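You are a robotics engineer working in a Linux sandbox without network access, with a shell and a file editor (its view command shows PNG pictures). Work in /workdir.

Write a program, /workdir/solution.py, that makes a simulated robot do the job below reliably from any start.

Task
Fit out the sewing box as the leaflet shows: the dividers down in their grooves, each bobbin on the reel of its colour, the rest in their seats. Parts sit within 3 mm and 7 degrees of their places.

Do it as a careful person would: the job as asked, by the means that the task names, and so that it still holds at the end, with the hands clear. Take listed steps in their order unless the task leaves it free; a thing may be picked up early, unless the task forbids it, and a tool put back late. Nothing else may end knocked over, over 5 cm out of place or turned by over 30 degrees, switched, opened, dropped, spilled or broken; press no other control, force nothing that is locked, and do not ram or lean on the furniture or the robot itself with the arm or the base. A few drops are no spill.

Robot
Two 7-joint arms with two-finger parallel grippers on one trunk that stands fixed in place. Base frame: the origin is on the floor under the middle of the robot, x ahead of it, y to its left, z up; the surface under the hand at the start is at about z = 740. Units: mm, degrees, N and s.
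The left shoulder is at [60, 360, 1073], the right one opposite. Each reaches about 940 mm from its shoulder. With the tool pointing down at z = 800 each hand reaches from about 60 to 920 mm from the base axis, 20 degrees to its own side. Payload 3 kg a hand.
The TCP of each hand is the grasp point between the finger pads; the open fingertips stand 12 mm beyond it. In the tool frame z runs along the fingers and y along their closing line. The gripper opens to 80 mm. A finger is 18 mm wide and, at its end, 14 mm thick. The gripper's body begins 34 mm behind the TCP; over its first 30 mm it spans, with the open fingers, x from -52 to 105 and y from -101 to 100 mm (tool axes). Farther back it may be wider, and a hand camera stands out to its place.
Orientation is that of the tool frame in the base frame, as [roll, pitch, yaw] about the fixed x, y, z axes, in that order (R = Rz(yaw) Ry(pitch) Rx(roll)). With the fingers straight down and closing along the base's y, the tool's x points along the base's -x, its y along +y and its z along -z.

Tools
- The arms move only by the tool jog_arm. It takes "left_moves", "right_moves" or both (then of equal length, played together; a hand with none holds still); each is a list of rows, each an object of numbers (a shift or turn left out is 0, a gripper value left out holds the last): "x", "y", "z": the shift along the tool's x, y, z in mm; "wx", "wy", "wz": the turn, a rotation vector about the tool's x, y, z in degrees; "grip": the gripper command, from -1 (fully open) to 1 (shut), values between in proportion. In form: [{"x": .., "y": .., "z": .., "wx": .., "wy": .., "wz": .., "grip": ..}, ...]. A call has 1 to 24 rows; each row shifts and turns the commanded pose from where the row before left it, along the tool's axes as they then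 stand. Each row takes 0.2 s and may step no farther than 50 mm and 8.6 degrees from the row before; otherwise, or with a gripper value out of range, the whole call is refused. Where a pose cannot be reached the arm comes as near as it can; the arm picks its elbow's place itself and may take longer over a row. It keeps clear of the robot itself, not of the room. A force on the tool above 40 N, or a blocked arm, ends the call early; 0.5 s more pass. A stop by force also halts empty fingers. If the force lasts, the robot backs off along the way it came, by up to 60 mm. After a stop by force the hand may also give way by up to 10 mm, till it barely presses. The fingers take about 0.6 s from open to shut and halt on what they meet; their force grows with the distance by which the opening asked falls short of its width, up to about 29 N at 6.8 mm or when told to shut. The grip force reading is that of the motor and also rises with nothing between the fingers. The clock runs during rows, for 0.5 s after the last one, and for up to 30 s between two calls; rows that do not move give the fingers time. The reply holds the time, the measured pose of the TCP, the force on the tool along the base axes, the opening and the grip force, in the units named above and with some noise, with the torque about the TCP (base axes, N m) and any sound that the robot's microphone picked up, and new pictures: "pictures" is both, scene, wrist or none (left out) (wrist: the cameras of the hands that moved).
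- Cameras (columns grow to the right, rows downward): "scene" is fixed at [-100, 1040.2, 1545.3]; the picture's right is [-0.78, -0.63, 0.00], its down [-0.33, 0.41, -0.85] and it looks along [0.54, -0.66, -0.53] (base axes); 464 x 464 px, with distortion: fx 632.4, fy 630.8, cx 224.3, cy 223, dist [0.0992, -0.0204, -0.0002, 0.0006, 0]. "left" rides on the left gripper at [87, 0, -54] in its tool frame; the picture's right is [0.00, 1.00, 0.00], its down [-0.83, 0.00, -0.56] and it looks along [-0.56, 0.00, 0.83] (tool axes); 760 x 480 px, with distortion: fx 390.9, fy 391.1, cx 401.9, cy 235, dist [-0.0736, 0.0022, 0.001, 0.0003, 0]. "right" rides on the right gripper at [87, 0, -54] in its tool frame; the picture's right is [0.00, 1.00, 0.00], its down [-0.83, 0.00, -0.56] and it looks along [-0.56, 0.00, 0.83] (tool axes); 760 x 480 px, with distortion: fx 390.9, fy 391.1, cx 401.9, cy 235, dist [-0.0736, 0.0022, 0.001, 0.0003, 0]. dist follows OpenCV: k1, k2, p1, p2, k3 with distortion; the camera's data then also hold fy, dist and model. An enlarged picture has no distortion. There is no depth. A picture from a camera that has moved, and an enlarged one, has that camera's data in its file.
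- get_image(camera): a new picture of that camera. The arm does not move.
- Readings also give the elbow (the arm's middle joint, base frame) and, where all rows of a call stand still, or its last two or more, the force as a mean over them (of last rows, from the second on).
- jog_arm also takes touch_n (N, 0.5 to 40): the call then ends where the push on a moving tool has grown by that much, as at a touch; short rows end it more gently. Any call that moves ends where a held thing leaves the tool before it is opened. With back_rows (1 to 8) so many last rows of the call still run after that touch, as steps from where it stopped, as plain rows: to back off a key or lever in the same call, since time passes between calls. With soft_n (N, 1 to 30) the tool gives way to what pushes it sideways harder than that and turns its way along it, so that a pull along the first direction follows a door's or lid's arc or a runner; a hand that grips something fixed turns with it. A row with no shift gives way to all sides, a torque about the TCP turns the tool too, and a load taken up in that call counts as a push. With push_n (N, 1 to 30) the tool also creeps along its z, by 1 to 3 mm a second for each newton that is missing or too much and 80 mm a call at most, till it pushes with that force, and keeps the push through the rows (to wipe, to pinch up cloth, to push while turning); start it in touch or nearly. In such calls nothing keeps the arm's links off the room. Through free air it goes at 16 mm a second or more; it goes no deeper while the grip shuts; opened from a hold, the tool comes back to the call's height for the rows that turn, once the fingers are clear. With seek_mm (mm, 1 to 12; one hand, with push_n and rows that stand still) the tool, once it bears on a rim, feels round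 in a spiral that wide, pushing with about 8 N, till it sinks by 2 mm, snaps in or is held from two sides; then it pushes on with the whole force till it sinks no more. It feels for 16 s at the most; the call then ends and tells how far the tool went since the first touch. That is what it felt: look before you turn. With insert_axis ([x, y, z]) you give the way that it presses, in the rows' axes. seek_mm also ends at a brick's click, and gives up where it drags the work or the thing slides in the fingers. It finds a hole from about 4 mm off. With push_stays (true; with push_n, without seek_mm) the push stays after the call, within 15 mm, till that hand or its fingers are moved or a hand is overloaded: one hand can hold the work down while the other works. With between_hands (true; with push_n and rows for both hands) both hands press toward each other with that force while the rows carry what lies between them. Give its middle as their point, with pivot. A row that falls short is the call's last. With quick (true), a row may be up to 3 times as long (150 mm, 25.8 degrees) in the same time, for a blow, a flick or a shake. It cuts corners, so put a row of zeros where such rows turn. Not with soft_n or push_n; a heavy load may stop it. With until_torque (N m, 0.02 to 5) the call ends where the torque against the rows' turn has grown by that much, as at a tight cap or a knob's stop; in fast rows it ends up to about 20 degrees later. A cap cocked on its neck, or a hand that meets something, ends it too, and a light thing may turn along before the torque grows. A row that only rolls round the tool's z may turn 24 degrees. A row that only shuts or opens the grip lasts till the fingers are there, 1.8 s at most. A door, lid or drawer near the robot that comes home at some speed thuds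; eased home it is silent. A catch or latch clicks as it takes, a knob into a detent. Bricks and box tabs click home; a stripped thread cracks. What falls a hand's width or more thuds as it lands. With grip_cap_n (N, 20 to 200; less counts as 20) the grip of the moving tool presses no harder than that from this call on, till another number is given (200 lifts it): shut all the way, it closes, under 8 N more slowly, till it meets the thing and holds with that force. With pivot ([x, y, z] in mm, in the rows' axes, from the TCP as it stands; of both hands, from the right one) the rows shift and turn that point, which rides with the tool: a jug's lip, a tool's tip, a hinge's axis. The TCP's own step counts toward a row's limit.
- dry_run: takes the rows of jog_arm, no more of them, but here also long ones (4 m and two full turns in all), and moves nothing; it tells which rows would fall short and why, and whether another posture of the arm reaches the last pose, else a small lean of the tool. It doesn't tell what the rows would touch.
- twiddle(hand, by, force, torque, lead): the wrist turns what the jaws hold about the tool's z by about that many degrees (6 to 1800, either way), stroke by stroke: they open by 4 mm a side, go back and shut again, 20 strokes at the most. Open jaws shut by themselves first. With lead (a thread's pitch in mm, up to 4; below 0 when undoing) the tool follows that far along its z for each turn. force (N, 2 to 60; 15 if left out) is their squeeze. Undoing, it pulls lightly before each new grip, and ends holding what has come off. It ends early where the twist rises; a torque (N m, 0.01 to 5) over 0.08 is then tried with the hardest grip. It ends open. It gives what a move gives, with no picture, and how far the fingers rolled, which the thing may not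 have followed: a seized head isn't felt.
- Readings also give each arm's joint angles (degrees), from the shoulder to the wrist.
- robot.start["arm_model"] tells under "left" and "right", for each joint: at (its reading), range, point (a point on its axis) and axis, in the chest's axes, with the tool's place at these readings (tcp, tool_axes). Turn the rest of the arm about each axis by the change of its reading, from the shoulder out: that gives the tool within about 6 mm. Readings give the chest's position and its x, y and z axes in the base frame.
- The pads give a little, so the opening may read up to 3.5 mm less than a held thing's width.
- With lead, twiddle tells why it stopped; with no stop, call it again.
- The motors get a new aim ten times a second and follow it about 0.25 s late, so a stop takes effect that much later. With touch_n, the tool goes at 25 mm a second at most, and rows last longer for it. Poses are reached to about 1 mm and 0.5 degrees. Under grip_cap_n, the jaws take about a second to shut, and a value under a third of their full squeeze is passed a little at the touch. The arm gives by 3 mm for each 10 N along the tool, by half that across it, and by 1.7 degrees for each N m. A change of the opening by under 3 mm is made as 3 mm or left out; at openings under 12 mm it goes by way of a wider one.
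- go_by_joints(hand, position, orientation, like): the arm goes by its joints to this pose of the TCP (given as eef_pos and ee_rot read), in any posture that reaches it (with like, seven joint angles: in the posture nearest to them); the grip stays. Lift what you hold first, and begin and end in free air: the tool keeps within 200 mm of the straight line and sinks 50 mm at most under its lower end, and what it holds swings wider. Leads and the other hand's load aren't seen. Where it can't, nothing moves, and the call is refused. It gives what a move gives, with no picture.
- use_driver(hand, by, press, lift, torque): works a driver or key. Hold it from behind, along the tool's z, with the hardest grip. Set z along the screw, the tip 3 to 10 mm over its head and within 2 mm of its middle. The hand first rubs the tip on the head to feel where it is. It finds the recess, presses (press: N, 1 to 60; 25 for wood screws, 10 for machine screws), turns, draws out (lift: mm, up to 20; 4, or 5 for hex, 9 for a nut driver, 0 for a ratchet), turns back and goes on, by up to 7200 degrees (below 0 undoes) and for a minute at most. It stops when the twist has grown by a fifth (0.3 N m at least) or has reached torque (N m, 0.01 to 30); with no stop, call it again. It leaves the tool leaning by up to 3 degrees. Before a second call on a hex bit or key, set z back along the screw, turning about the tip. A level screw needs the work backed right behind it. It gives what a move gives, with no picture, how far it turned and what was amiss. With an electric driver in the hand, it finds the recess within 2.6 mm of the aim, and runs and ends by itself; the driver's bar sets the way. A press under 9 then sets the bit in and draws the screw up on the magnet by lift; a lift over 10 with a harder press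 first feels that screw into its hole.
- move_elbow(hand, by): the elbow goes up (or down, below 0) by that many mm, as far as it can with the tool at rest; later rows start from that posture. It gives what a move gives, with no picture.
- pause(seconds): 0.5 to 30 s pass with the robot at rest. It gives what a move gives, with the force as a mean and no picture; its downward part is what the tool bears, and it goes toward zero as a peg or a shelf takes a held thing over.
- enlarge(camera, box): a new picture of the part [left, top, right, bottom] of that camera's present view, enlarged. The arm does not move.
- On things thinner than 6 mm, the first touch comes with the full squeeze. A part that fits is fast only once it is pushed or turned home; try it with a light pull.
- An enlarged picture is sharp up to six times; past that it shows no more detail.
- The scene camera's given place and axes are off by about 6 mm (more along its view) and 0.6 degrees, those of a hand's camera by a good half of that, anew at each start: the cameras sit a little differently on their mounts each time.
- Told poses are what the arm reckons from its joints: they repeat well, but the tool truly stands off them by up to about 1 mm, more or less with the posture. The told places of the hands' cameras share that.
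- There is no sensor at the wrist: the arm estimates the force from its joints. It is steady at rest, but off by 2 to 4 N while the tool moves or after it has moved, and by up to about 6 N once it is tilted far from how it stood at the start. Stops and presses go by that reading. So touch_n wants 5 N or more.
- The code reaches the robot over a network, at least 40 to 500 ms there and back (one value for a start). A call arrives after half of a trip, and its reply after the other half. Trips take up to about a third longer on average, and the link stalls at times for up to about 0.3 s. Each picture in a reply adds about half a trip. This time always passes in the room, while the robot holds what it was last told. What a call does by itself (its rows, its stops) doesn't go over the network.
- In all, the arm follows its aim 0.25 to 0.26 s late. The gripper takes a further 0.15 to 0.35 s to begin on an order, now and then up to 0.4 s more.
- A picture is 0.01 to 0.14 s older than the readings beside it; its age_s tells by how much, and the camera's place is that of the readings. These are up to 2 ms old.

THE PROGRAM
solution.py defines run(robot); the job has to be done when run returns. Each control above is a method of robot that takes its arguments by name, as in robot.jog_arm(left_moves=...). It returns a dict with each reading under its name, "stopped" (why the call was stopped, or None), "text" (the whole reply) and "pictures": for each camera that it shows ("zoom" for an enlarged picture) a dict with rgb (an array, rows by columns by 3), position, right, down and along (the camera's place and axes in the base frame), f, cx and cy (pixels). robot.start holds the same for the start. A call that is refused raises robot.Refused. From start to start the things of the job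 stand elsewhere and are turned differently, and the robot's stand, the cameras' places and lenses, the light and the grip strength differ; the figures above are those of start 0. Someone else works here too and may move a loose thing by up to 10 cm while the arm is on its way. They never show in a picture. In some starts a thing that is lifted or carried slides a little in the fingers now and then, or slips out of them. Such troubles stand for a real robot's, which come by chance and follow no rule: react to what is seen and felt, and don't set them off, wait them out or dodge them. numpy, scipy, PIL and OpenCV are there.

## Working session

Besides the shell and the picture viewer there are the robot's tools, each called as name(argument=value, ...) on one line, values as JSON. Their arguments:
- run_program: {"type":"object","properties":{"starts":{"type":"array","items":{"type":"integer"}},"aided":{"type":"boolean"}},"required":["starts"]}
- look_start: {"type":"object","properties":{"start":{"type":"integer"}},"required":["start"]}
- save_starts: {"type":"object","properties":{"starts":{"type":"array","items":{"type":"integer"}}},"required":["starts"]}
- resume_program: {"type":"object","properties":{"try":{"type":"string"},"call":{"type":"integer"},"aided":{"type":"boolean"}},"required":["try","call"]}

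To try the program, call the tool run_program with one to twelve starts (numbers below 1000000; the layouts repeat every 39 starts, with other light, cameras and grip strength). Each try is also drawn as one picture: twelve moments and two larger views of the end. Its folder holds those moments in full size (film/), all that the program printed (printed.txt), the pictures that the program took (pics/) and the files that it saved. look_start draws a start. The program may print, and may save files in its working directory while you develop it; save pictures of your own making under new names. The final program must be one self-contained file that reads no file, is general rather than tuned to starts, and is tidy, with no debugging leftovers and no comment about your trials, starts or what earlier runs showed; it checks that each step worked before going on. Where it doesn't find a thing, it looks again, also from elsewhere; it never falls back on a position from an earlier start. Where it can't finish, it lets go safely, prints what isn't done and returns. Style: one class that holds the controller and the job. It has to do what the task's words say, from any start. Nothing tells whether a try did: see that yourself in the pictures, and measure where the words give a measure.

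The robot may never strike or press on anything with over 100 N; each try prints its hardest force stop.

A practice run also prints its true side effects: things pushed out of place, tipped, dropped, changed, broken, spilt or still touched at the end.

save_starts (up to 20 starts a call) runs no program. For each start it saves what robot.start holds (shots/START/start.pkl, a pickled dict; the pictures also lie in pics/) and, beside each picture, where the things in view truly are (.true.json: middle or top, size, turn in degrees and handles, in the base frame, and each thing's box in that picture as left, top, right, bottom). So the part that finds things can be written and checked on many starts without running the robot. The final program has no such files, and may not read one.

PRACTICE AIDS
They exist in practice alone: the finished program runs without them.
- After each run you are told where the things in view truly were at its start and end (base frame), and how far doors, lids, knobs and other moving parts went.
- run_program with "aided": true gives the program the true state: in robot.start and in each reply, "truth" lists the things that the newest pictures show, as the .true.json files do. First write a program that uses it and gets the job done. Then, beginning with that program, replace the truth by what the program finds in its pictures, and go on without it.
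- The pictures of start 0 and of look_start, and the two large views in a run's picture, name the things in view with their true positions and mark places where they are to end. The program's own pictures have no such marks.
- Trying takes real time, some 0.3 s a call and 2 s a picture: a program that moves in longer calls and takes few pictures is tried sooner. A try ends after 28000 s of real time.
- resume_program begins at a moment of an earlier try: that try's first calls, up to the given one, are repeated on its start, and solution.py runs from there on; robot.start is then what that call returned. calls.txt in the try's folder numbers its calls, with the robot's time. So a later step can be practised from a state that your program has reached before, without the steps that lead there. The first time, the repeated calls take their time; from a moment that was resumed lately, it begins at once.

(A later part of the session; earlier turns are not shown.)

run_program(starts=[2], aided=true)

```text
start 2: the program ran to its end; ended at 124 s after 30 calls; force stops 0; side effects: none; picture: runs/017_start2/film.png
truly, at the start (base frame, mm): sewing box middle [633.0, 130.0, 774.0], turned -90.0 degrees; long divider middle [615.0, 448.0, 759.0], turned 16.0 degrees; short divider middle [625.0, 413.0, 759.0], turned 16.0 degrees; short divider middle [635.0, 379.0, 759.0], turned 16.0 degrees; red cotton reel middle [386.0, -160.0, 760.0], turned 78.0 degrees; red bobbin middle [786.0, -42.0, 746.0], turned -124.0 degrees; yellow cotton reel middle [842.0, -93.0, 760.0], turned 47.0 degrees; yellow bobbin middle [671.0, -314.0, 746.0], turned 83.0 degrees; green cotton reel middle [708.0, -81.0, 760.0], turned -68.0 degrees; green bobbin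 middle [785.0, -260.0, 746.0], turned 161.0 degrees; blue cotton reel middle [562.0, -220.0, 760.0], turned 102.0 degrees; blue bobbin middle [890.0, -165.0, 746.0], turned 167.0 degrees; purple cotton reel middle [666.0, -250.0, 760.0], turned -72.0 degrees; purple bobbin middle [769.0, 173.0, 746.0], turned -151.0 degrees; needle tube middle [651.0, -138.0, 772.0], turned -83.0 degrees; round tape measure middle [444.0, 78.0, 750.0], turned -26.0 degrees
truly, at the end (base frame, mm): sewing box middle [633.0, 130.0, 774.0], turned -90.0 degrees; long divider middle [637.0, 129.0, 778.0], turned -88.0 degrees; short divider middle [625.0, 413.0, 759.0], turned 16.0 degrees; short divider middle [635.0, 379.0, 759.0], turned 16.0 degrees; red cotton reel middle [386.0, -160.0, 760.0], turned 78.0 degrees; red bobbin middle [786.0, -42.0, 746.0], turned -124.0 degrees; yellow cotton reel middle [842.0, -93.0, 760.0], turned 47.0 degrees; yellow bobbin middle [671.0, -314.0, 746.0], turned 83.0 degrees; green cotton reel middle [708.0, -81.0, 760.0], turned -68.0 degrees; green bobbin middle [785.0, -260.0, 746.0], turned 161.0 degrees; blue cotton reel middle [562.0, -220.0, 760.0], turned 102.0 degrees; blue bobbin middle [890.0, -165.0, 746.0], turned 167.0 degrees; purple cotton reel middle [666.0, -250.0, 760.0], turned -72.0 degrees; purple bobbin middle [769.0, 173.0, 746.0], turned -151.0 degrees; needle tube middle [651.0, -138.0, 772.0], turned -83.0 degrees; round tape measure middle [444.0, 78.0, 750.0], turned -26.0 degrees
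d [ 0.63  0.   21.4 ]
#28 [{'name': 'sewing box', 'centre': [633.0, 130.0, 774.0], 'size': [280.0, 170.0, 68.0], 'yaw': -90.0, 'tilt': 0, 'foot_top_z': [740.0, 808.0]}, {'name': 'long divider', 'centre': [633.0, 130.0, 836.0], 'size': [269.0, 4.0, 26.0], 'yaw': -89.0, 'tilt': 0, 'foot_top_z': [822.0, 850.0]}, {'name': 'short divider', 'centre': [625.0, 413.0, 759.0], 'size': [159.0, 4.0, 26.0], 'yaw': 16.0, 'tilt': 0, 'foot_top_z': [746.0, 772.0]}, {'name': 'short divider', 'centre': [635.0, 379.0, 759.0], 'size': [159.0, 4.0, 26.0], 'yaw': 16.0, 'tilt': 0, 'foot_top_z': [746.0, 772.0]}, {'name': 'red cotton reel', 'centre': [386.0, -160.0, 760.0], 'size': [27.0, 27.0, 40.0], 'yaw': 78.0, 'tilt': 0, 'foot_top_z': [740.0, 780.0]}, {'name': 'red bobbin', 'centre': [786.0, -42.0, 746.0], 'size': [21.0, 21.0, 12.0], 'yaw': -124.0, 'tilt': 0, 'foot_top_z': [740.0, 752.0]}, {'name': 'yellow cotton reel', 'centre': [842.0, -93.0, 760.0], 'size': [27.0, 27.0, 40.0], 'yaw': 47.0, 'tilt': 0, 'foot_top_z': [740.0, 780.0]}, {'name': 'yellow bobbin', 'centre': [671.0, -314.0, 746.0], 'size': [21.0, 21.0, 12.0], 'yaw': 83.0, 'tilt': 0, 'foot_top_z': [740.0, 752.0]}, {'name': 'green cotton reel', 'centre': [708.0, -81.0, 760.0], 'size': [27.0, 27.0, 40.0], 'yaw': -68.0, 'tilt': 0, 'foot_top_z': [740.0, 780.0]}, {'name': 'green bobbin', 'centre': [785.0, -260.0, 746.0], 'size': [21.0, 21.0, 12.0], 'yaw': 161.0, 'tilt': 0, 'foot_top_z': [740.0, 752.0]}, {'name': 'blue cotton reel', 'centre': [562.0, -220.0, 760.0], 'size': [27.0, 27.0, 40.0], 'yaw': 102.0, 'tilt': 0, 'foot_top_z': [740.0, 780.0]}, {'name': 'blue bobbin', 'centre': [890.0, -165.0, 746.0], 'size': [21.0, 21.0, 12.0], 'yaw': 167.0, 'tilt': 0, 'foot_top_z': [740.0, 752.0]}, {'name': 'purple cotton reel', 'centre': [666.0, -250.0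, 760.0], 'size': [27.0, 27.0, 40.0], 'yaw': -72.0, 'tilt': 0, 'foot_top_z': [740.0, 780.0]}, {'name': 'purple bobbin', 'centre': [769.0, 173.0, 746.0], 'size': [21.0, 21.0, 12.0], 'yaw': -151.0, 'tilt': 0, 'foot_top_z': [740.0, 752.0]}, {'name': 'needle tube', 'centre': [651.0, -138.0, 772.0], 'size': [18.0, 18.0, 64.0], 'yaw': -83.0, 'tilt': 0, 'foot_top_z': [740.0, 804.0]}, {'name': 'round tape measure', 'centre': [444.0, 78.0, 750.0], 'size': [44.0, 44.0, 20.0], 'yaw': -26.0, 'tilt': 0, 'foot_top_z': [740.0, 760.0]}]
#30 [{'name': 'long divider', 'centre': [637.0, 129.0, 778.0], 'size': [269.0, 4.0, 26.0], 'yaw': -88.0, 'tilt': 6, 'foot_top_z': [752.0, 804.0]}]
#30 end 123.4 cpu 14
```

```bash
cd /workdir && tail -19 runs/017_start2/log.txt | cut -c1-150; for s in 4 7 8 9 11 13; do f=$(ls -d runs/01[36]_start$s | tail -1); grep -B5 -m1 -E "SLID|check_held \[ 1.65" $f/log.txt | grep "^#" | cut -c1-75 | tail -3; echo; done
```

```text
#19 t91.0 l n22  p[606.8, 466.5, 815.7] r[179.9, -0.2, -163.5] F[0.2, 0.0, 2.1] T[0.19, -0.03, -0.2] w0.0  
#20 t96.7 l n24 {'touch_n': 6} p[606.6, 466.9, 767.7] r[179.9, -0.2, -163.5] F[-0.6, 0.0, 0.8] T[0.12, -0.06, -0.06] w0.0  
#21 t98.2 l n11 {'touch_n': 6} p[606.5, 466.8, 767.3] r[179.9, -0.2, -163.5] F[-0.2, -0.3, 0.8] T[0.16, 0.05, 0.0] w0.0 row 3 (left hand): touch 
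    rack top 15.299999999999955
#22 t99.8 l n3  p[607.4, 466.9, 815.8] r[-179.8, 0.1, -163.5] F[-0.1, -0.2, -0.9] T[0.07, 0.0, -0.03] w0.0  
      plan long divider left [612.5 450.  766.   16.5   0.    0. ]
#23 t102.5 l n9  p[541.1, 429.3, 885.3] r[-179.7, 0.2, -163.6] F[0.4, 0.3, 0.9] T[0.04, 0.11, -0.08] w60.2  
      align pinpoint [ 1.44 -1.43  0.    0.    0.    0.9 ] 0.99
#24 t104.4 l n4  p[613.6, 448.6, 810.7] r[-180.0, 0.0, -162.8] F[1.9, 0.2, 2.0] T[0.04, 0.24, 0.07] w18.0  
#25 t107.3 l n10 {'touch_n': 8} p[614.4, 449.4, 767.2] r[179.9, 0.0, -162.7] F[-1.0, 2.1, 3.5] T[-0.07, 0.08, -0.02] w18.0  
#26 t108.8 l n1  p[614.7, 449.7, 767.4] r[179.9, 0.1, -162.7] F[0.9, 1.5, 2.1] T[-0.05, 0.24, 0.03] w3.5  
#27 t110.1 l n2  p[613.6, 448.6, 810.5] r[-180.0, 0.0, -162.7] F[0.5, 1.8, -2.0] T[-0.02, 0.05, -0.14] w3.5  
    picked [ 0.63  0.   21.4 ]
#28 t114.9 l n19  p[633.4, 130.8, 844.0] r[179.8, 0.4, 91.3] F[-0.9, 1.4, -0.4] T[-0.07, 0.02, -0.15] w3.5  
    [{'name': 'sewing box', 'centre': [633.0, 130.0, 774.0], 'size': [280.0, 170.0, 68.0], 'yaw': -90.0, 'tilt': 0, 'foot_top_z': [740.0, 808.0]}, {'n
#29 t119.0 l n12  p[606.1, 225.1, 983.8] r[180.0, -14.4, 123.5] F[-0.6, 0.3, -0.2] T[-0.03, -0.07, -0.16] w80.0  
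#30 t123.4 l n16  p[596.4, 169.9, 983.8] r[179.8, -14.3, -156.4] F[0.6, 0.9, -1.7] T[0.0, 0.14, 0.12] w80.0  
    [{'name': 'long divider', 'centre': [637.0, 129.0, 778.0], 'size': [269.0, 4.0, 26.0], 'yaw': -88.0, 'tilt': 6, 'foot_top_z': [752.0, 804.0]}]
    end 123.4 cpu 14
#23 t90.1 l n1  p[588.7, 438.6, 772.4] r[-179.8, 0.0, -164.7] F[0.7, 1.6, -
#24 t91.1 l n2  p[588.6, 438.6, 816.9] r[-179.8, 0.0, -164.7] F[-0.1, 1.0, 
#25 t94.0 l n11  p[646.1, 210.3, 848.2] r[-179.9, 0.1, -177.0] F[0.4, 1.9, 

#34 t126.2 l n1  p[557.4, 429.8, 771.9] r[179.9, 0.0, -173.8] F[1.9, -0.7, 
#35 t127.5 l n3  p[557.1, 430.5, 817.1] r[179.9, 0.0, -173.7] F[-0.2, 0.0, 
#36 t132.3 l n19  p[538.8, 126.9, 849.5] r[179.9, 0.2, 84.0] F[1.8, -1.5, 0

#45 t164.7 l n1  p[725.9, 422.9, 771.6] r[-180.0, -0.2, -152.2] F[-0.2, -0.
#46 t166.2 l n3  p[725.4, 423.0, 816.8] r[-180.0, -0.2, -152.2] F[1.3, -0.4
#47 t171.3 l n21  p[609.8, 278.8, 847.8] r[-179.9, -0.6, 84.0] F[1.2, -1.5,

#35 t119.2 l n1  p[695.8, 410.8, 770.9] r[179.9, -0.1, 150.7] F[-0.5, -1.9,
#36 t120.4 l n3  p[696.4, 410.9, 816.1] r[179.9, -0.1, 150.7] F[0.5, -1.0, 
#37 t123.6 l n13  p[659.8, 180.1, 847.5] r[-179.8, -0.2, 178.5] F[1.0, -1.6

#23 t104.0 l n1  p[575.6, 525.4, 772.0] r[179.9, 0.2, 171.6] F[0.4, -1.8, -
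#24 t105.7 l n3  p[575.6, 525.5, 817.4] r[179.9, 0.2, 171.6] F[0.1, -1.3, -
#25 t109.3 l n13  p[522.6, 307.6, 848.7] r[-180.0, 0.2, 172.2] F[0.3, -0.9,

#35 t122.9 l n1  p[643.7, 418.6, 771.6] r[-179.9, 0.0, -175.4] F[1.4, 0.9, 
#36 t124.2 l n3  p[642.8, 418.3, 816.9] r[-179.9, 0.0, -175.4] F[1.4, 0.7, 
#37 t128.2 l n17  p[639.6, 227.0, 848.9] r[-179.7, 0.1, 100.4] F[0.1, 3.5, 
```

```bash
cd /workdir; wc -l src/*.py; cat src/a_head.py
```

```text
  162 src/a_head.py
  378 src/b_see.py
  207 src/c_move.py
  211 src/d_job.py
  958 total
"""Fit out the sewing box in the leaflet's order: dividers, reels, bobbins, then the rest.

Units are mm and degrees. A hand's pose is [x, y, z, yaw, pitch, roll], with the fingers
straight down at zero angles. A thing's frame is a 4 x 4 matrix with its origin in the middle
of its foot and its z pointing up.
"""
from itertools import product
from types import SimpleNamespace

import cv2
import numpy as np
from scipy.spatial.transform import Rotation

TABLE = 740.0
UP = np.array([0.0, 0.0, 1.0])
DOWN = np.diag([-1.0, 1.0, -1.0])
MAP_LOW, MAP_HIGH, MAP_STEP = np.array([220.0, -520.0]), np.array([1080.0, 760.0]), 2.5

# The arms, and the hand as blocks (x from, x to, y from, y to, lowest z) in the tool frame.
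SHOULDER = {"left": np.array([60.0, 360.0, 1073.0]), "right": np.array([60.0, -360.0, 1073.0])}
TWIST = {"left": (-195, 105), "right": (-105, 195)}
PARK = {"left": (400, 520, 1050, 0, 0, 0), "right": (400, -420, 1050, 0, 0, 0)}
LONGEST_STRETCH = 715.0
HAND_BLOCKS = ((-21, 21, 0, 102, -34), (-33, 33, 0, 102, -52), (-53, 0, 0, 18, -44),
               (0, 106, 0, 15, -34), (-55, 55, 0, 55, -95))
FINGER_BLOCKS = ((-9, 9, 0, 14, 12), (-10, 10, 0, 20, -4), (-11, 11, 0, 27, -11))
PAD_EDGES = (((8.96, 1, 10.1), (8.96, 9.47, 10.1)), ((8.96, 9.47, 10.1), (9.29, 9.34, -5.5)),
             ((9.29, 8, -5.5), (-7.65, 8, -5.5)), ((-7.65, 8, -5.5), (-7.65, 1, -5.5)))

# Each colour is a stretch of (log R/G, log B/G), counted from the colour of the table.
COLOURS = {
    "table": ((-0.02, 0.03), (0.03, -0.03)), "pale": ((0.13, -0.13), (0.23, -0.26)),
    "wood": ((0.33, -0.40), (0.47, -0.65)), "walnut": ((0.42, -0.28), (0.57, -0.48)),
    "red": ((0.70, -0.10), (1.40, -0.17)), "pink": ((0.45, 0.07), (0.60, 0.07)),
    "purple": ((0.22, 0.25), (0.55, 0.75)), "blue": ((-0.13, 0.14), (-0.35, 0.20)),
    "teal": ((-0.30, -0.13), (-1.00, -0.14)), "green": ((-0.10, -0.38), (-0.50, -0.75)),
    "yellow": ((0.26, -0.65), (0.33, -1.45)),
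}
LABEL = {name: index for index, name in enumerate(COLOURS)}

# The box, in its own frame.
BOX_OUTER, BOX_INNER, BOX_ROUNDING = (140, 85), (131, 76), 1.0
BOX_UNDERSIDE, BOX_FLOOR, BOX_TOP = 1.8, 12.0, 37.8
PIN_X = {"red": -109, "yellow": -68, "green": -20, "blue": 68, "purple": 109}
PIN_Y, PIN_RADIUS, PIN_TOP = 40, 2.5, 68
HOLDERS = {  # x, y, outer radius, top
    "needle tube": (21, 40, 11.5, 28), "thimble": (88, -39, 6.5, 28),
    "pincushion": (0, -39, 29, 18), "tape measure": (-88, -39, 26, 18),
}
DIVIDER_THICKNESS, DIVIDER_HEIGHT, GROOVE_X, NOTCH_WIDTH = 4.0, 26.0, 45.0, 4.6

# Round parts: the visible profile as (radius, height, colour up to here), the width between
# the pads, and the height of the TCP over the foot.
REEL = ((13.5, 0), (13.5, 2), (12.5, 2), (12.5, 38), (13.5, 38), (13.5, 40)), 27, 37
BOBBIN = ((10.3, 0), (10.3, 1.2), (9.6, 1.2), (9.6, 10.5), (10.3, 10.5), (10.3, 11.7)), 21, 14.5
OTHERS = {
    "thimble": (((8, 21.6, "pale"), (5, 22.7, "pale"), (2, 23.2, "pale")), 19, 19),
    "needle tube": (((7, 0, "pink"), (8, 1, "pink"), (8, 44, "pink"), (8.7, 44, "pale"),
                     (8.7, 60.5, "pale"), (4.5, 64, "pale")), 18, 53),
    "pincushion": (((25, 0, "wood"), (25, 13, "wood"), (23, 15, "red"), (26.5, 22, "red"),
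                    (27, 29, "red"), (24, 36, "red"), (17, 41, "red"), (8, 43.5, "red")), 54, 34),
    "tape measure": (((20, 0, "teal"), (22, 2, "teal"), (22, 18, "teal"), (20, 20, "teal")), 44, 20),
}


class SewingBoxJob:
    """The controller and the job."""

    def __init__(self, robot):
        self.robot = robot
        self.read = dict(robot.start)
        self.aim = {hand: np.zeros(6) for hand in SHOULDER}
        self.aim = {hand: self.measured(hand) for hand in SHOULDER}
        self.told_mount, self.mount, self.table_colour = {}, {}, {}
        for hand in SHOULDER:
            camera = self.camera_frame(robot.start["pictures"][hand])
            self.told_mount[hand] = np.linalg.inv(self.tool(self.aim[hand])) @ camera
            self.mount[hand] = self.told_mount[hand]
        self.palette = self.make_palette()
        self.parts = self.make_parts()
        self.box = None
        self.table = self.room = None
        self.held = None
        self.clutter = np.zeros((0, 3))

    # ---------------------------------------------------------------- geometry

    @staticmethod
    def frame(origin, angles=(0, 0, 0)):
        out = np.eye(4)
        out[:3, :3] = Rotation.from_euler("ZYX", angles, degrees=True).as_matrix()
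        out[:3, 3] = origin
        return out

    def tool(self, pose):
        out = self.frame(pose[:3], pose[3:])
        out[:3, :3] = out[:3, :3] @ DOWN
        return out

    @staticmethod
    def carry(frame, points):
        return np.asarray(points, float) @ frame[:3, :3].T + frame[:3, 3]

    @staticmethod
    def nudged(frame, step, axes=np.eye(3)):
        """The frame shifted along the axes by step[:3] and turned about them by step[3:]."""
        out = frame.copy()
        out[:3, 3] += axes @ step[:3]
        out[:3, :3] = cv2.Rodrigues(np.radians(axes @ step[3:]))[0] @ frame[:3, :3]
        return out

    @staticmethod
    def heading(vector):
        return np.degrees(np.arctan2(vector[1], vector[0]))

    @staticmethod
    def ring(x, y, radius, z, count=36):
        angle = np.linspace(0, 2 * np.pi, count, endpoint=False)
        return np.c_[x + radius * np.cos(angle), y + radius * np.sin(angle), np.full(count, z)]

    # ---------------------------------------------------------------- the parts

    def make_parts(self):
        """All parts in the leaflet's order, each with its seat in the box's frame."""
        parts = [self.make_divider("long divider", 268.6, 0, 0),
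                 self.make_divider("first short divider", 158.6, -GROOVE_X, 90),
                 self.make_divider("second short divider", 158.6, GROOVE_X, 90)]
        for kind, (profile, width, hold), level in (("reel", REEL, 0), ("bobbin", BOBBIN, 40)):
            for colour, x in PIN_X.items():
                painted = [(*corner, colour) for corner in profile]
                parts.append(self.make_round(f"{colour} {kind}", painted, width, hold,
                                             (x, PIN_Y, BOX_FLOOR + level), PIN_TOP))
        for name, (profile, width, hold) in OTHERS.items():
            x, y, _, top = HOLDERS[name]
            parts.append(self.make_round(name, profile, width, hold, (x, y, BOX_FLOOR), top))
        return parts

    def make_divider(self, name, length, x, yaw):
        along = np.linspace(-length / 2, length / 2, int(length / 4))
        points = np.array(list(product(along, (-DIVIDER_THICKNESS / 2, DIVIDER_THICKNESS / 2),
                                       np.linspace(0, DIVIDER_HEIGHT, 5))))
        return SimpleNamespace(name=name, round=False, length=length, points=points, hull=points,
                               notches=(GROOVE_X, -GROOVE_X) if x == 0 else (),
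                               width=DIVIDER_THICKNESS, hold=DIVIDER_HEIGHT, entry=BOX_TOP,
                               seat=self.frame((x, 0, BOX_FLOOR), (yaw, 0, 0)), frame=None, done=False)

    def make_round(self, name, profile, width, hold, seat, entry):
        corners = [(0, *profile[0][1:]), *profile, (0, *profile[-1][1:])]
        points, normals, labels = [], [], []
        for low, high in zip(corners, corners[1:]):
            rise = np.subtract(high[:2], low[:2])
            count = int(np.linalg.norm(rise) / 1.5) + 2
            for radius, z in np.linspace(low[:2], high[:2], count):
                points.append(self.ring(0, 0, radius, z, 72))
                normals.append(self.ring(0, 0, rise[1], -rise[0], 72) * radius / count)
                labels += [LABEL[high[2]]] * 72
        points = np.vstack(points)
        return SimpleNamespace(name=name, round=True, points=points, normals=np.vstack(normals),
                               labels=np.array(labels), hull=points[::7], width=width, hold=hold,
                               colour=LABEL[profile[len(profile) // 2 - 1][2]], entry=entry,
                               seat=self.frame(seat), frame=None, done=False)
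```

```bash
cd /workdir; cat src/b_see.py
```

```text
    # ---------------------------------------------------------------- pictures

    @staticmethod
    def make_palette():
        """The nearest colour's label for each point of a grid over the log colour ratios."""
        grid = np.moveaxis(np.mgrid[-128:128, -128:128], 0, -1) / 64
        gaps = []
        for start, end in np.array(list(COLOURS.values())):
            share = np.clip((grid - start) @ (end - start) / np.sum((end - start) ** 2), 0, 1)
            gaps.append(np.linalg.norm(grid - start - share[..., None] * (end - start), axis=-1))
        return np.argmin(gaps, axis=0).astype(np.uint8)

    @staticmethod
    def camera_frame(picture):
        left, _, right = np.linalg.svd(np.array([picture[k] for k in ("right", "down", "along")]).T)
        out = np.eye(4)
        out[:3, :3], out[:3, 3] = left @ right, picture["position"]
        return out

    def make_view(self, hand, picture):
        """A hand camera's picture with the tool's frame and a colour label for each pixel."""
        tool = self.camera_frame(picture) @ np.linalg.inv(self.told_mount[hand])
        tool[:3, 3] = self.read[hand + "_eef_pos"]
        rgb = picture["rgb"].astype(np.float32)
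        view = SimpleNamespace(hand=hand, tool=tool, opening=self.read[hand + "_width"],
                               image=cv2.GaussianBlur(rgb, (0, 0), 0.6),
                               focal=np.array([picture["f"], picture.get("fy", picture["f"])]),
                               centre=np.array([picture["cx"], picture["cy"]]),
                               dist=np.array(picture.get("dist", np.zeros(5)), float))
        logs = np.log(cv2.GaussianBlur(rgb, (0, 0), 1.0) + 4)
        ratios = logs[..., ::2] - logs[..., 1:2]
        spots = np.array(list(product(range(300, 850, 10), range(-380, 550, 10), [TABLE])))
        seen = self.sample(ratios, self.project(view, spots[self.visible(view, spots)]))
        known = self.table_colour.get(hand)
        if known is None:
            known = np.median(seen, axis=0)
        seen = seen[np.linalg.norm(seen - known, axis=1) < 0.09]
        self.table_colour[hand] = np.median(seen, axis=0) if len(seen) > 300 else known
        cell = np.clip(np.rint((ratios - self.table_colour[hand]) * 64) + 128, 0, 255).astype(int)
        view.labels = self.palette[cell[..., 0], cell[..., 1]]
        return view

    def camera(self, view):
        return view.tool @ self.mount[view.hand]

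    def project(self, view, points):
        camera = self.camera(view)
        local = (points - camera[:3, 3]) @ camera[:3, :3]
        x, y = np.moveaxis(local[..., :2] / np.maximum(local[..., 2:], 1), -1, 0)
        k1, k2, p1, p2, k3 = view.dist
        r2 = np.minimum(x * x + y * y, 3)
        gain = 1 + r2 * (k1 + r2 * (k2 + r2 * k3))
        bent = (x * gain + 2 * p1 * x * y + p2 * (r2 + 2 * x * x),
                y * gain + 2 * p2 * x * y + p1 * (r2 + 2 * y * y))
        return np.stack(bent, -1) * view.focal + view.centre

    def on_level(self, view, pixel, z):
        """Where the pixel's ray meets the height z."""
        flat = cv2.undistortPoints(((pixel - view.centre) / view.focal).reshape(1, 1, 2), np.eye(3), view.dist)
        camera = self.camera(view)
        ray = camera[:3, :3] @ np.r_[flat.ravel(), 1]
        return camera[:3, 3] + ray * (z - camera[2, 3]) / min(ray[2], -1e-3)

    def visible(self, view, points):
        """Which points lie in the picture and not behind a finger."""
        pixels = self.project(view, points)
        inside = np.all((pixels > 4) & (pixels < np.array(view.image.shape[1::-1]) - 5), axis=-1)
        eye = self.mount[view.hand][:3, 3]
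        ray = (points - view.tool[:3, 3]) @ view.tool[:3, :3] - eye
        ahead = np.maximum(-ray[..., 0], 1e-6)
        low = eye[2] + ray[..., 2] * (eye[0] - 9) / ahead < 15
        aside = np.abs(eye[1] + ray[..., 1] * np.minimum(1, (eye[0] + 9) / ahead)) > view.opening / 2 - 0.5
        return inside & ~(low & aside)

    @staticmethod
    def sample(image, pixels):
        index = np.clip(np.rint(pixels).astype(int), 0, np.array(image.shape[1::-1]) - 1)
        return image[index[..., 1], index[..., 0]]

    def top_view(self, views, z, colours):
        """A map of the level z: in what share of the views each cell shows one of the colours."""
        cells = self.map_cells(z)
        hits, looks = np.zeros((2, *cells.shape[:2]), np.float32)
        for view in views:
            seen = self.visible(view, cells)
            labels = self.sample(view.labels, self.project(view, cells))
            hits += seen & np.isin(labels, [LABEL[colour] for colour in colours])
            looks += seen
        return hits / np.maximum(looks, 1)

    @staticmethod
    def map_cells(z):
        x, y = np.meshgrid(*map(np.arange, MAP_LOW, MAP_HIGH, (MAP_STEP,) * 2), indexing="ij")
        return np.stack([x, y, np.full_like(x, z)], -1)

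    def footprint(self, frame, half):
        return np.all(np.abs(self.carry(np.linalg.inv(frame), self.map_cells(TABLE))[..., :2]) < half, axis=-1)

    def best_match(self, layers, z):
        """The level frame whose patches score best. A layer is (map, weight, patches), and a
        patch is the band between two rectangles about the origin, given by their half sizes."""
        span = np.arange(-66, 67) * MAP_STEP
        best = (-np.inf, None)
        for yaw in np.arange(0, 180, 1.5):
            own = np.abs(np.stack(np.meshgrid(span, span, indexing="ij"), -1) @ self.frame(0, (yaw, 0, 0))[:2, :2])
            score = 0
            for image, patches in layers:
                kernel = 0
                for weight, outer, inner in patches:
                    patch = np.all(own < outer, -1) & ~np.all(own < inner, -1)
                    kernel = kernel + weight * patch / patch.sum()
                score = score + cv2.filter2D(image, -1, kernel, borderType=cv2.BORDER_CONSTANT)
            cell = np.unravel_index(np.argmax(score), score.shape)
            if score[cell] > best[0]:
                best = (score[cell], self.frame(np.r_[MAP_LOW + np.array(cell) * MAP_STEP, z], (yaw, 0, 0)))
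        return best

    # ---------------------------------------------------------------- fitting edges

    @staticmethod
    def line(start, end, contrast, spacing=7):
        """Edge points as rows of place, direction and the change of colour across the edge."""
        start, end = np.array(start, float), np.array(end, float)
        length = np.linalg.norm(end - start)
        share = np.linspace(0, 1, max(int(length / spacing), 5) + 2)[1:-1, None]
        rest = np.tile(np.r_[(end - start) / length, contrast], (len(share), 1))
        return np.c_[start + share * (end - start), rest]

    def edge_normals(self, view, points, directions):
        pixels = self.project(view, points)
        along = self.project(view, points + 0.05 * directions) - pixels
        along /= np.linalg.norm(along, axis=1, keepdims=True) + 1e-12
        return pixels, along, np.c_[-along[:, 1], along[:, 0]]

    def match_edges(self, view, frame, edges, reach):
        """Look for each edge within so many pixels; an edge without a given change of colour
        takes the one between both ends of its search. Returns points, pixels, normals, hits."""
        edges = edges[self.visible(view, self.carry(frame, edges[:, :3]))]
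        if not len(edges):
            return edges[:, :3], edges[:, :2], edges[:, :2], np.zeros(0, bool)
        pixels, along, normals = self.edge_normals(view, self.carry(frame, edges[:, :3]),
                                                   edges[:, 3:6] @ frame[:3, :3].T)
        offsets = np.arange(-reach - 1, reach + 1.1, 0.5)
        colours = 0
        for aside in (-1.5, 0, 1.5):
            spots = (pixels + aside * along)[:, None] + normals[:, None] * offsets[:, None]
            colours += cv2.remap(view.image, spots.astype(np.float32), None, cv2.INTER_LINEAR,
                                 borderMode=cv2.BORDER_REPLICATE) / 3
        change = colours[:, -1] - colours[:, 0]
        change -= 0.6 * change.mean(axis=1, keepdims=True)
        change /= np.linalg.norm(change, axis=1, keepdims=True) + 1e-6
        contrast = np.where(edges[:, 6:].any(axis=1, keepdims=True), edges[:, 6:], change)
        slope = np.einsum("ijk,ik->ij", colours[:, 2:] - colours[:, :-2], contrast)
        peak = np.argmax(slope[:, 1:-1], axis=1) + 1
        before, top, after = (slope[np.arange(len(peak)), peak + k] for k in (-1, 0, 1))
        shift = offsets[peak + 1] + 0.25 * (before - after) / np.minimum(before - 2 * top + after, -1e-6)
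        hits = (top >= np.maximum(before, after)) & (top > 2)
        return edges[:, :3], pixels + normals * np.where(hits, shift, 0)[:, None], normals, hits

    def align(self, views, edges_of, frame, spread, reaches, axes=np.eye(3), calibrate=False):
        """Move the frame, by about the spread along and about the axes, until its edges lie on
        those in the views. With calibrate, the camera's mount moves too and the finger pads
        count as edges. Returns the frame and the share of its edges that were met."""
        hand = views[0].hand
        mount = self.mount[hand]
        spread = np.r_[spread, calibrate * np.array([6, 6, 6, 1, 1, 1])].astype(float)
        free = np.flatnonzero(spread)
        step = np.zeros(12)

        def apply(step):
            self.mount[hand] = self.nudged(mount, step[6:])
            return self.nudged(frame, step[:6], axes)

        def misses(step):
            moved = apply(step)
            return np.concatenate([
                np.sum((self.project(view, self.carry(view.tool if pads else moved, points)) - pixels) * normals, 1)
                for view, pads, points, pixels, normals, _ in matches])

        for reach in reaches:
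            moved = apply(step)
            matches = []
            for view in views:
                eye = self.carry(np.linalg.inv(moved), self.camera(view)[:3, 3])
                matches.append((view, False, *self.match_edges(view, moved, edges_of(view, moved, eye), reach)))
                if calibrate:
                    wide = SimpleNamespace(**{**vars(view), "opening": np.inf})
                    matches.append((view, True, *self.match_edges(wide, view.tool, self.pad_edges(view), reach)))
            hits = np.concatenate([match[-1] for match in matches])
            for _ in range(3):
                miss = misses(step)
                slopes = np.stack([misses(step + 1e-3 * np.eye(12)[k]) - miss for k in free], 1) * 1e3
                weighted = slopes.T * hits / (1 + (4 * miss / reach) ** 2) / max(1, reach / 3)
                step[free] -= np.linalg.solve(weighted @ slopes + np.diag(spread[free] ** -2),
                                              weighted @ miss + step[free] / spread[free] ** 2)
        met = hits & (np.abs(misses(step)) < 1)
        return apply(step), met.sum() / max(len(met), 20)

    def pad_edges(self, view):
        lines = []
        for side, ends in product((1, -1), PAD_EDGES):
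            ends = (np.array(ends) + [0, view.opening / 2, 0]) * [1, side, 1]
            lines.append(self.line(*ends[::-side], (0.33, 0.33, 0.33)))
        return np.vstack(lines)

    def box_edges(self, view, frame, eye):
        """The box's outline, the edge of its floor and its bare pins, as seen from the eye."""
        lines = []
        for axis, sign in product((0, 1), (1, -1)):
            out = sign * np.eye(3)[axis]
            along = np.cross(UP, out) * BOX_OUTER[1 - axis]
            outer, inner, eye_out = BOX_OUTER[axis], BOX_INNER[axis], eye @ out

            def rounded(centre, z, side):
                ray = np.array([centre - eye_out, z - eye[2]])
                ray *= side * BOX_ROUNDING / np.linalg.norm(ray)
                return out * (centre - ray[1]) + UP * (z + ray[0])

            rim = BOX_TOP - BOX_ROUNDING
            middle = rounded(outer - BOX_ROUNDING, BOX_UNDERSIDE + BOX_ROUNDING if eye_out > outer else rim, 1)
            lines.append(self.line(middle - along, middle + along, (-1, 0, 0.7)))
            middle = out * inner + UP * BOX_FLOOR if eye_out < inner else rounded(inner + BOX_ROUNDING, rim, -1)
            lines.append(self.line(middle - 0.87 * along, middle + 0.87 * along, (0.4, -1, 0)))
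        taken = [part.seat[0, 3] for part in self.parts if part.done and part.entry == PIN_TOP]
        for x in set(PIN_X.values()) - set(taken):
            side = np.cross(UP, eye - (x, PIN_Y, 0))
            if np.linalg.norm(side) > 40:
                side *= PIN_RADIUS / np.linalg.norm(side)
                low, high = np.array([(x, PIN_Y, 16), (x, PIN_Y, 60)])
                lines += [self.line(low + side, high + side, (-0.8, 0, 1)),
                          self.line(high - side, low - side, (-0.8, 0, 1))]
        return np.vstack(lines)

    def divider_edges(self, part, eye):
        """Those edges of the board that lie between a face in view and a hidden one."""
        half = np.array([part.length, DIVIDER_THICKNESS, DIVIDER_HEIGHT]) / 2
        middle = UP * half[2]
        lines = []
        for (a, b), (sign_a, sign_b) in product(((0, 1), (1, 2), (2, 0)), product((1, -1), repeat=2)):
            out_a, out_b = sign_a * np.eye(3)[a], sign_b * np.eye(3)[b]
            shows_a, shows_b = (eye - middle) @ out_a > half[a], (eye - middle) @ out_b > half[b]
            if shows_a != shows_b:
                along = np.cross(out_a, out_b) * half * (1 if shows_a else -1)
                centre = middle + (out_a + out_b) * half
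                lines.append(self.line(centre - along, centre + along, (0, 0, 0), 4))
        for x, side in product(part.notches, (1, -1)):
            if abs(eye[0] - x) > 0.3 * eye[2] > 2 * abs(eye[1]):
                lip = np.array([x + side * NOTCH_WIDTH / 2, 0, DIVIDER_HEIGHT - 1.2])
                lines.append(self.line(lip - (0, 1.5 * side, 0), lip + (0, 1.5 * side, 0), (0.6, 0.6, 0.5)))
        return np.vstack(lines)

    def outline(self, part, view, frame):
        """Indices of the part's points on its outline in the view, in order round it."""
        pixels = self.project(view, self.carry(frame, part.points))
        pixels -= pixels.mean(axis=0)
        pixels = pixels @ np.linalg.cholesky(np.linalg.inv(pixels.T @ pixels + np.eye(2)))
        sector = np.floor(np.arctan2(-pixels[:, 1], pixels[:, 0]) * 30 / np.pi)
        order = np.lexsort((np.sum(pixels ** 2, axis=1), sector))
        return order[np.r_[np.diff(sector[order]) > 0, True]]

    def part_edges(self, part):
        def edges_of(view, frame, eye):
            if not part.round:
                return self.divider_edges(part, eye)
            points = part.points[self.outline(part, view, frame)]
            return np.c_[points, np.roll(points, -1, 0) - np.roll(points, 1, 0), np.zeros_like(points)]
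        return edges_of

    # ---------------------------------------------------------------- finding things

    def facing(self, part, view, frame):
        """How much of the view each of the part's points takes up."""
        eye = self.carry(np.linalg.inv(frame), self.camera(view)[:3, 3])
        return np.maximum(np.sum(part.normals * (eye - part.points), axis=1), 0)

    def likeness(self, part, frame, views):
        """Near 1 where the views show the part's colours within its outline and not around it."""
        total = weight = 0
        points = self.carry(frame, part.points)
        for view in views:
            area = self.facing(part, view, frame)[::5]
            seen = area * self.visible(view, points[::5]) / area.sum()
            if seen.sum() < 0.3:
                continue
            right = self.sample(view.labels, self.project(view, points[::5])) == part.labels[::5]
            rim = self.outline(part, view, frame)
            pixels, _, normals = self.edge_normals(view, points[rim], points[np.roll(rim, -1)] - points[np.roll(rim, 1)])
            band = pixels + normals * np.array([2.5, 5])[:, None, None]
            spilt = (self.sample(view.labels, band) == part.labels[rim]) & self.visible(view, points[rim])
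            total += seen @ right - seen.sum() * spilt.mean()
            weight += seen.sum()
        return total / max(weight, 0.8)

    def climb(self, part, frame, views, steps, axes=np.eye(3)):
        """Shift and turn the frame by ever smaller steps as long as the likeness grows."""
        best = self.likeness(part, frame, views)
        moves = [sign * row for row in np.diag(steps) if row.any() for sign in (1, -1)]
        for size in (1, 0.5, 0.25):
            for _ in range(8):
                trials = [self.nudged(frame, size * move, axes) for move in moves]
                scores = [self.likeness(part, trial, views) for trial in trials]
                if max(scores) <= best:
                    break
                best, frame = max(scores), trials[np.argmax(scores)]
        return best, frame

    def guesses(self, part, view, stance):
        """Frames in the given stance that would put the part on a blob of its colour."""
        mask = cv2.morphologyEx((view.labels == part.colour).astype(np.uint8), cv2.MORPH_OPEN, np.ones((3, 3)))
        _, _, stats, centres = cv2.connectedComponentsWithStats(mask)
        own = part.labels == part.colour
        for centre in centres[1:][stats[1:, cv2.CC_STAT_AREA] > 25]:
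            frame = stance.copy()
            middle = self.carry(frame, part.points[own].mean(axis=0))
            for _ in range(2):
                frame[:2, 3] += (self.on_level(view, centre, middle[2]) - middle)[:2]
                area = self.facing(part, view, frame) * own + 1e-9
                middle = self.carry(frame, area @ part.points / area.sum())
            if self.on_table(frame[:3, 3]):
                yield frame

    def on_table(self, point):
        return abs(point[1]) < 520 and self.sample(self.table.T, (point[:2] - MAP_LOW) / MAP_STEP)

    def find_round(self, part, views):
        """The best place for a round part that stands on the table, and its likeness."""
        stance = self.frame((0, 0, TABLE))
        scored = [(self.likeness(part, frame, [view]), frame) for view in views for frame in self.guesses(part, view, stance)]
        chosen = []
        for score, frame in sorted(scored, key=lambda item: -item[0]):
            if score > 0.2 and len(chosen) < 6 and all(np.linalg.norm(frame - other) > 10 for other in chosen):
                chosen.append(frame)
        return max((self.climb(part, frame, views, (4, 4, 0, 0, 0, 0)) for frame in chosen),
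                   key=lambda item: item[0], default=(0, None))

    def find_dividers(self, parts, views):
        """Find dividers that stand on edge by the streaks of their top edges."""
        top = TABLE + 6 + DIVIDER_HEIGHT
        streaks = self.top_view(views, top - 3, ["wood"]) ** 2 * (self.table & ~self.footprint(self.box, BOX_OUTER))
        for part in parts:
            half = part.length / 2
            patches = ((1, (half, 2), (0, 0)), (-0.6, (half, 16), (999, 7)), (-0.4, (half + 25, 2), (half + 5, 999)))
            score, frame = self.best_match([(streaks, patches)], top - DIVIDER_HEIGHT)
            part.frame = frame if score > 0.3 else None
            streaks[self.footprint(frame, (half + 10, 10))] = 0

    def find_box(self, views):
        """Find the box by its dark rim round a pale floor; its rings tell which way it faces."""
        rim = self.top_view(views, TABLE + BOX_TOP - 5, ["walnut"])
        floor = self.top_view(views, TABLE + BOX_FLOOR, ["pale"])
        score, frame = self.best_match([(rim, [(1, (142, 87), (129, 74))]), (floor, [(1, (120, 65), (0, 0))])], TABLE)
        if score < 0.7:
            return None
        frame, _ = self.align(views, self.box_edges, frame, (20, 20, 0, 0, 0, 5), (10, 6, 4))
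        rings = np.vstack([self.ring(x, y, radius - 1.5 + more, top - 1) for x, y, radius, top in HOLDERS.values()
                           if radius > 20 for more in (-3, 0, 3)])

        def brass(frame):
            points = self.carry(frame, rings)
            return sum(np.sum(np.isin(self.sample(view.labels, self.project(view, points)),
                                      (LABEL["wood"], LABEL["yellow"])) & self.visible(view, points)) for view in views)

        return max((frame, frame @ self.frame(0, (180, 0, 0))), key=brass)

    def map_table(self, views):
        """Note where the table is bare. Any large unknown thing, such as the leaflet, is taken
        to rise from its edge as a steep slope."""
        bare = (self.top_view(views, TABLE, ["table"]) > 0.3) | self.footprint(self.box, np.add(BOX_OUTER, 15))
        bare = cv2.morphologyEx(bare.astype(np.uint8), cv2.MORPH_OPEN, np.ones((5, 5)))
        _, pieces, stats, _ = cv2.connectedComponentsWithStats(bare)
        bare = (pieces == 1 + np.argmax(stats[1:, cv2.CC_STAT_AREA])).astype(np.uint8)
        self.table = cv2.morphologyEx(np.pad(bare, 61), cv2.MORPH_CLOSE, np.ones((61, 61)))[61:-61, 61:-61] > 0
        self.room = MAP_STEP * cv2.distanceTransform(np.pad(bare, 1), cv2.DIST_L2, 5)[1:-1, 1:-1]
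        cells = self.map_cells(TABLE)
        depth = MAP_STEP * cv2.distanceTransform((~self.table).astype(np.uint8), cv2.DIST_L2, 5)
        cells[..., 2] += np.minimum(1.6 * depth, 300)
        self.clutter = cells[::4, ::4][~self.table[::4, ::4]]
```

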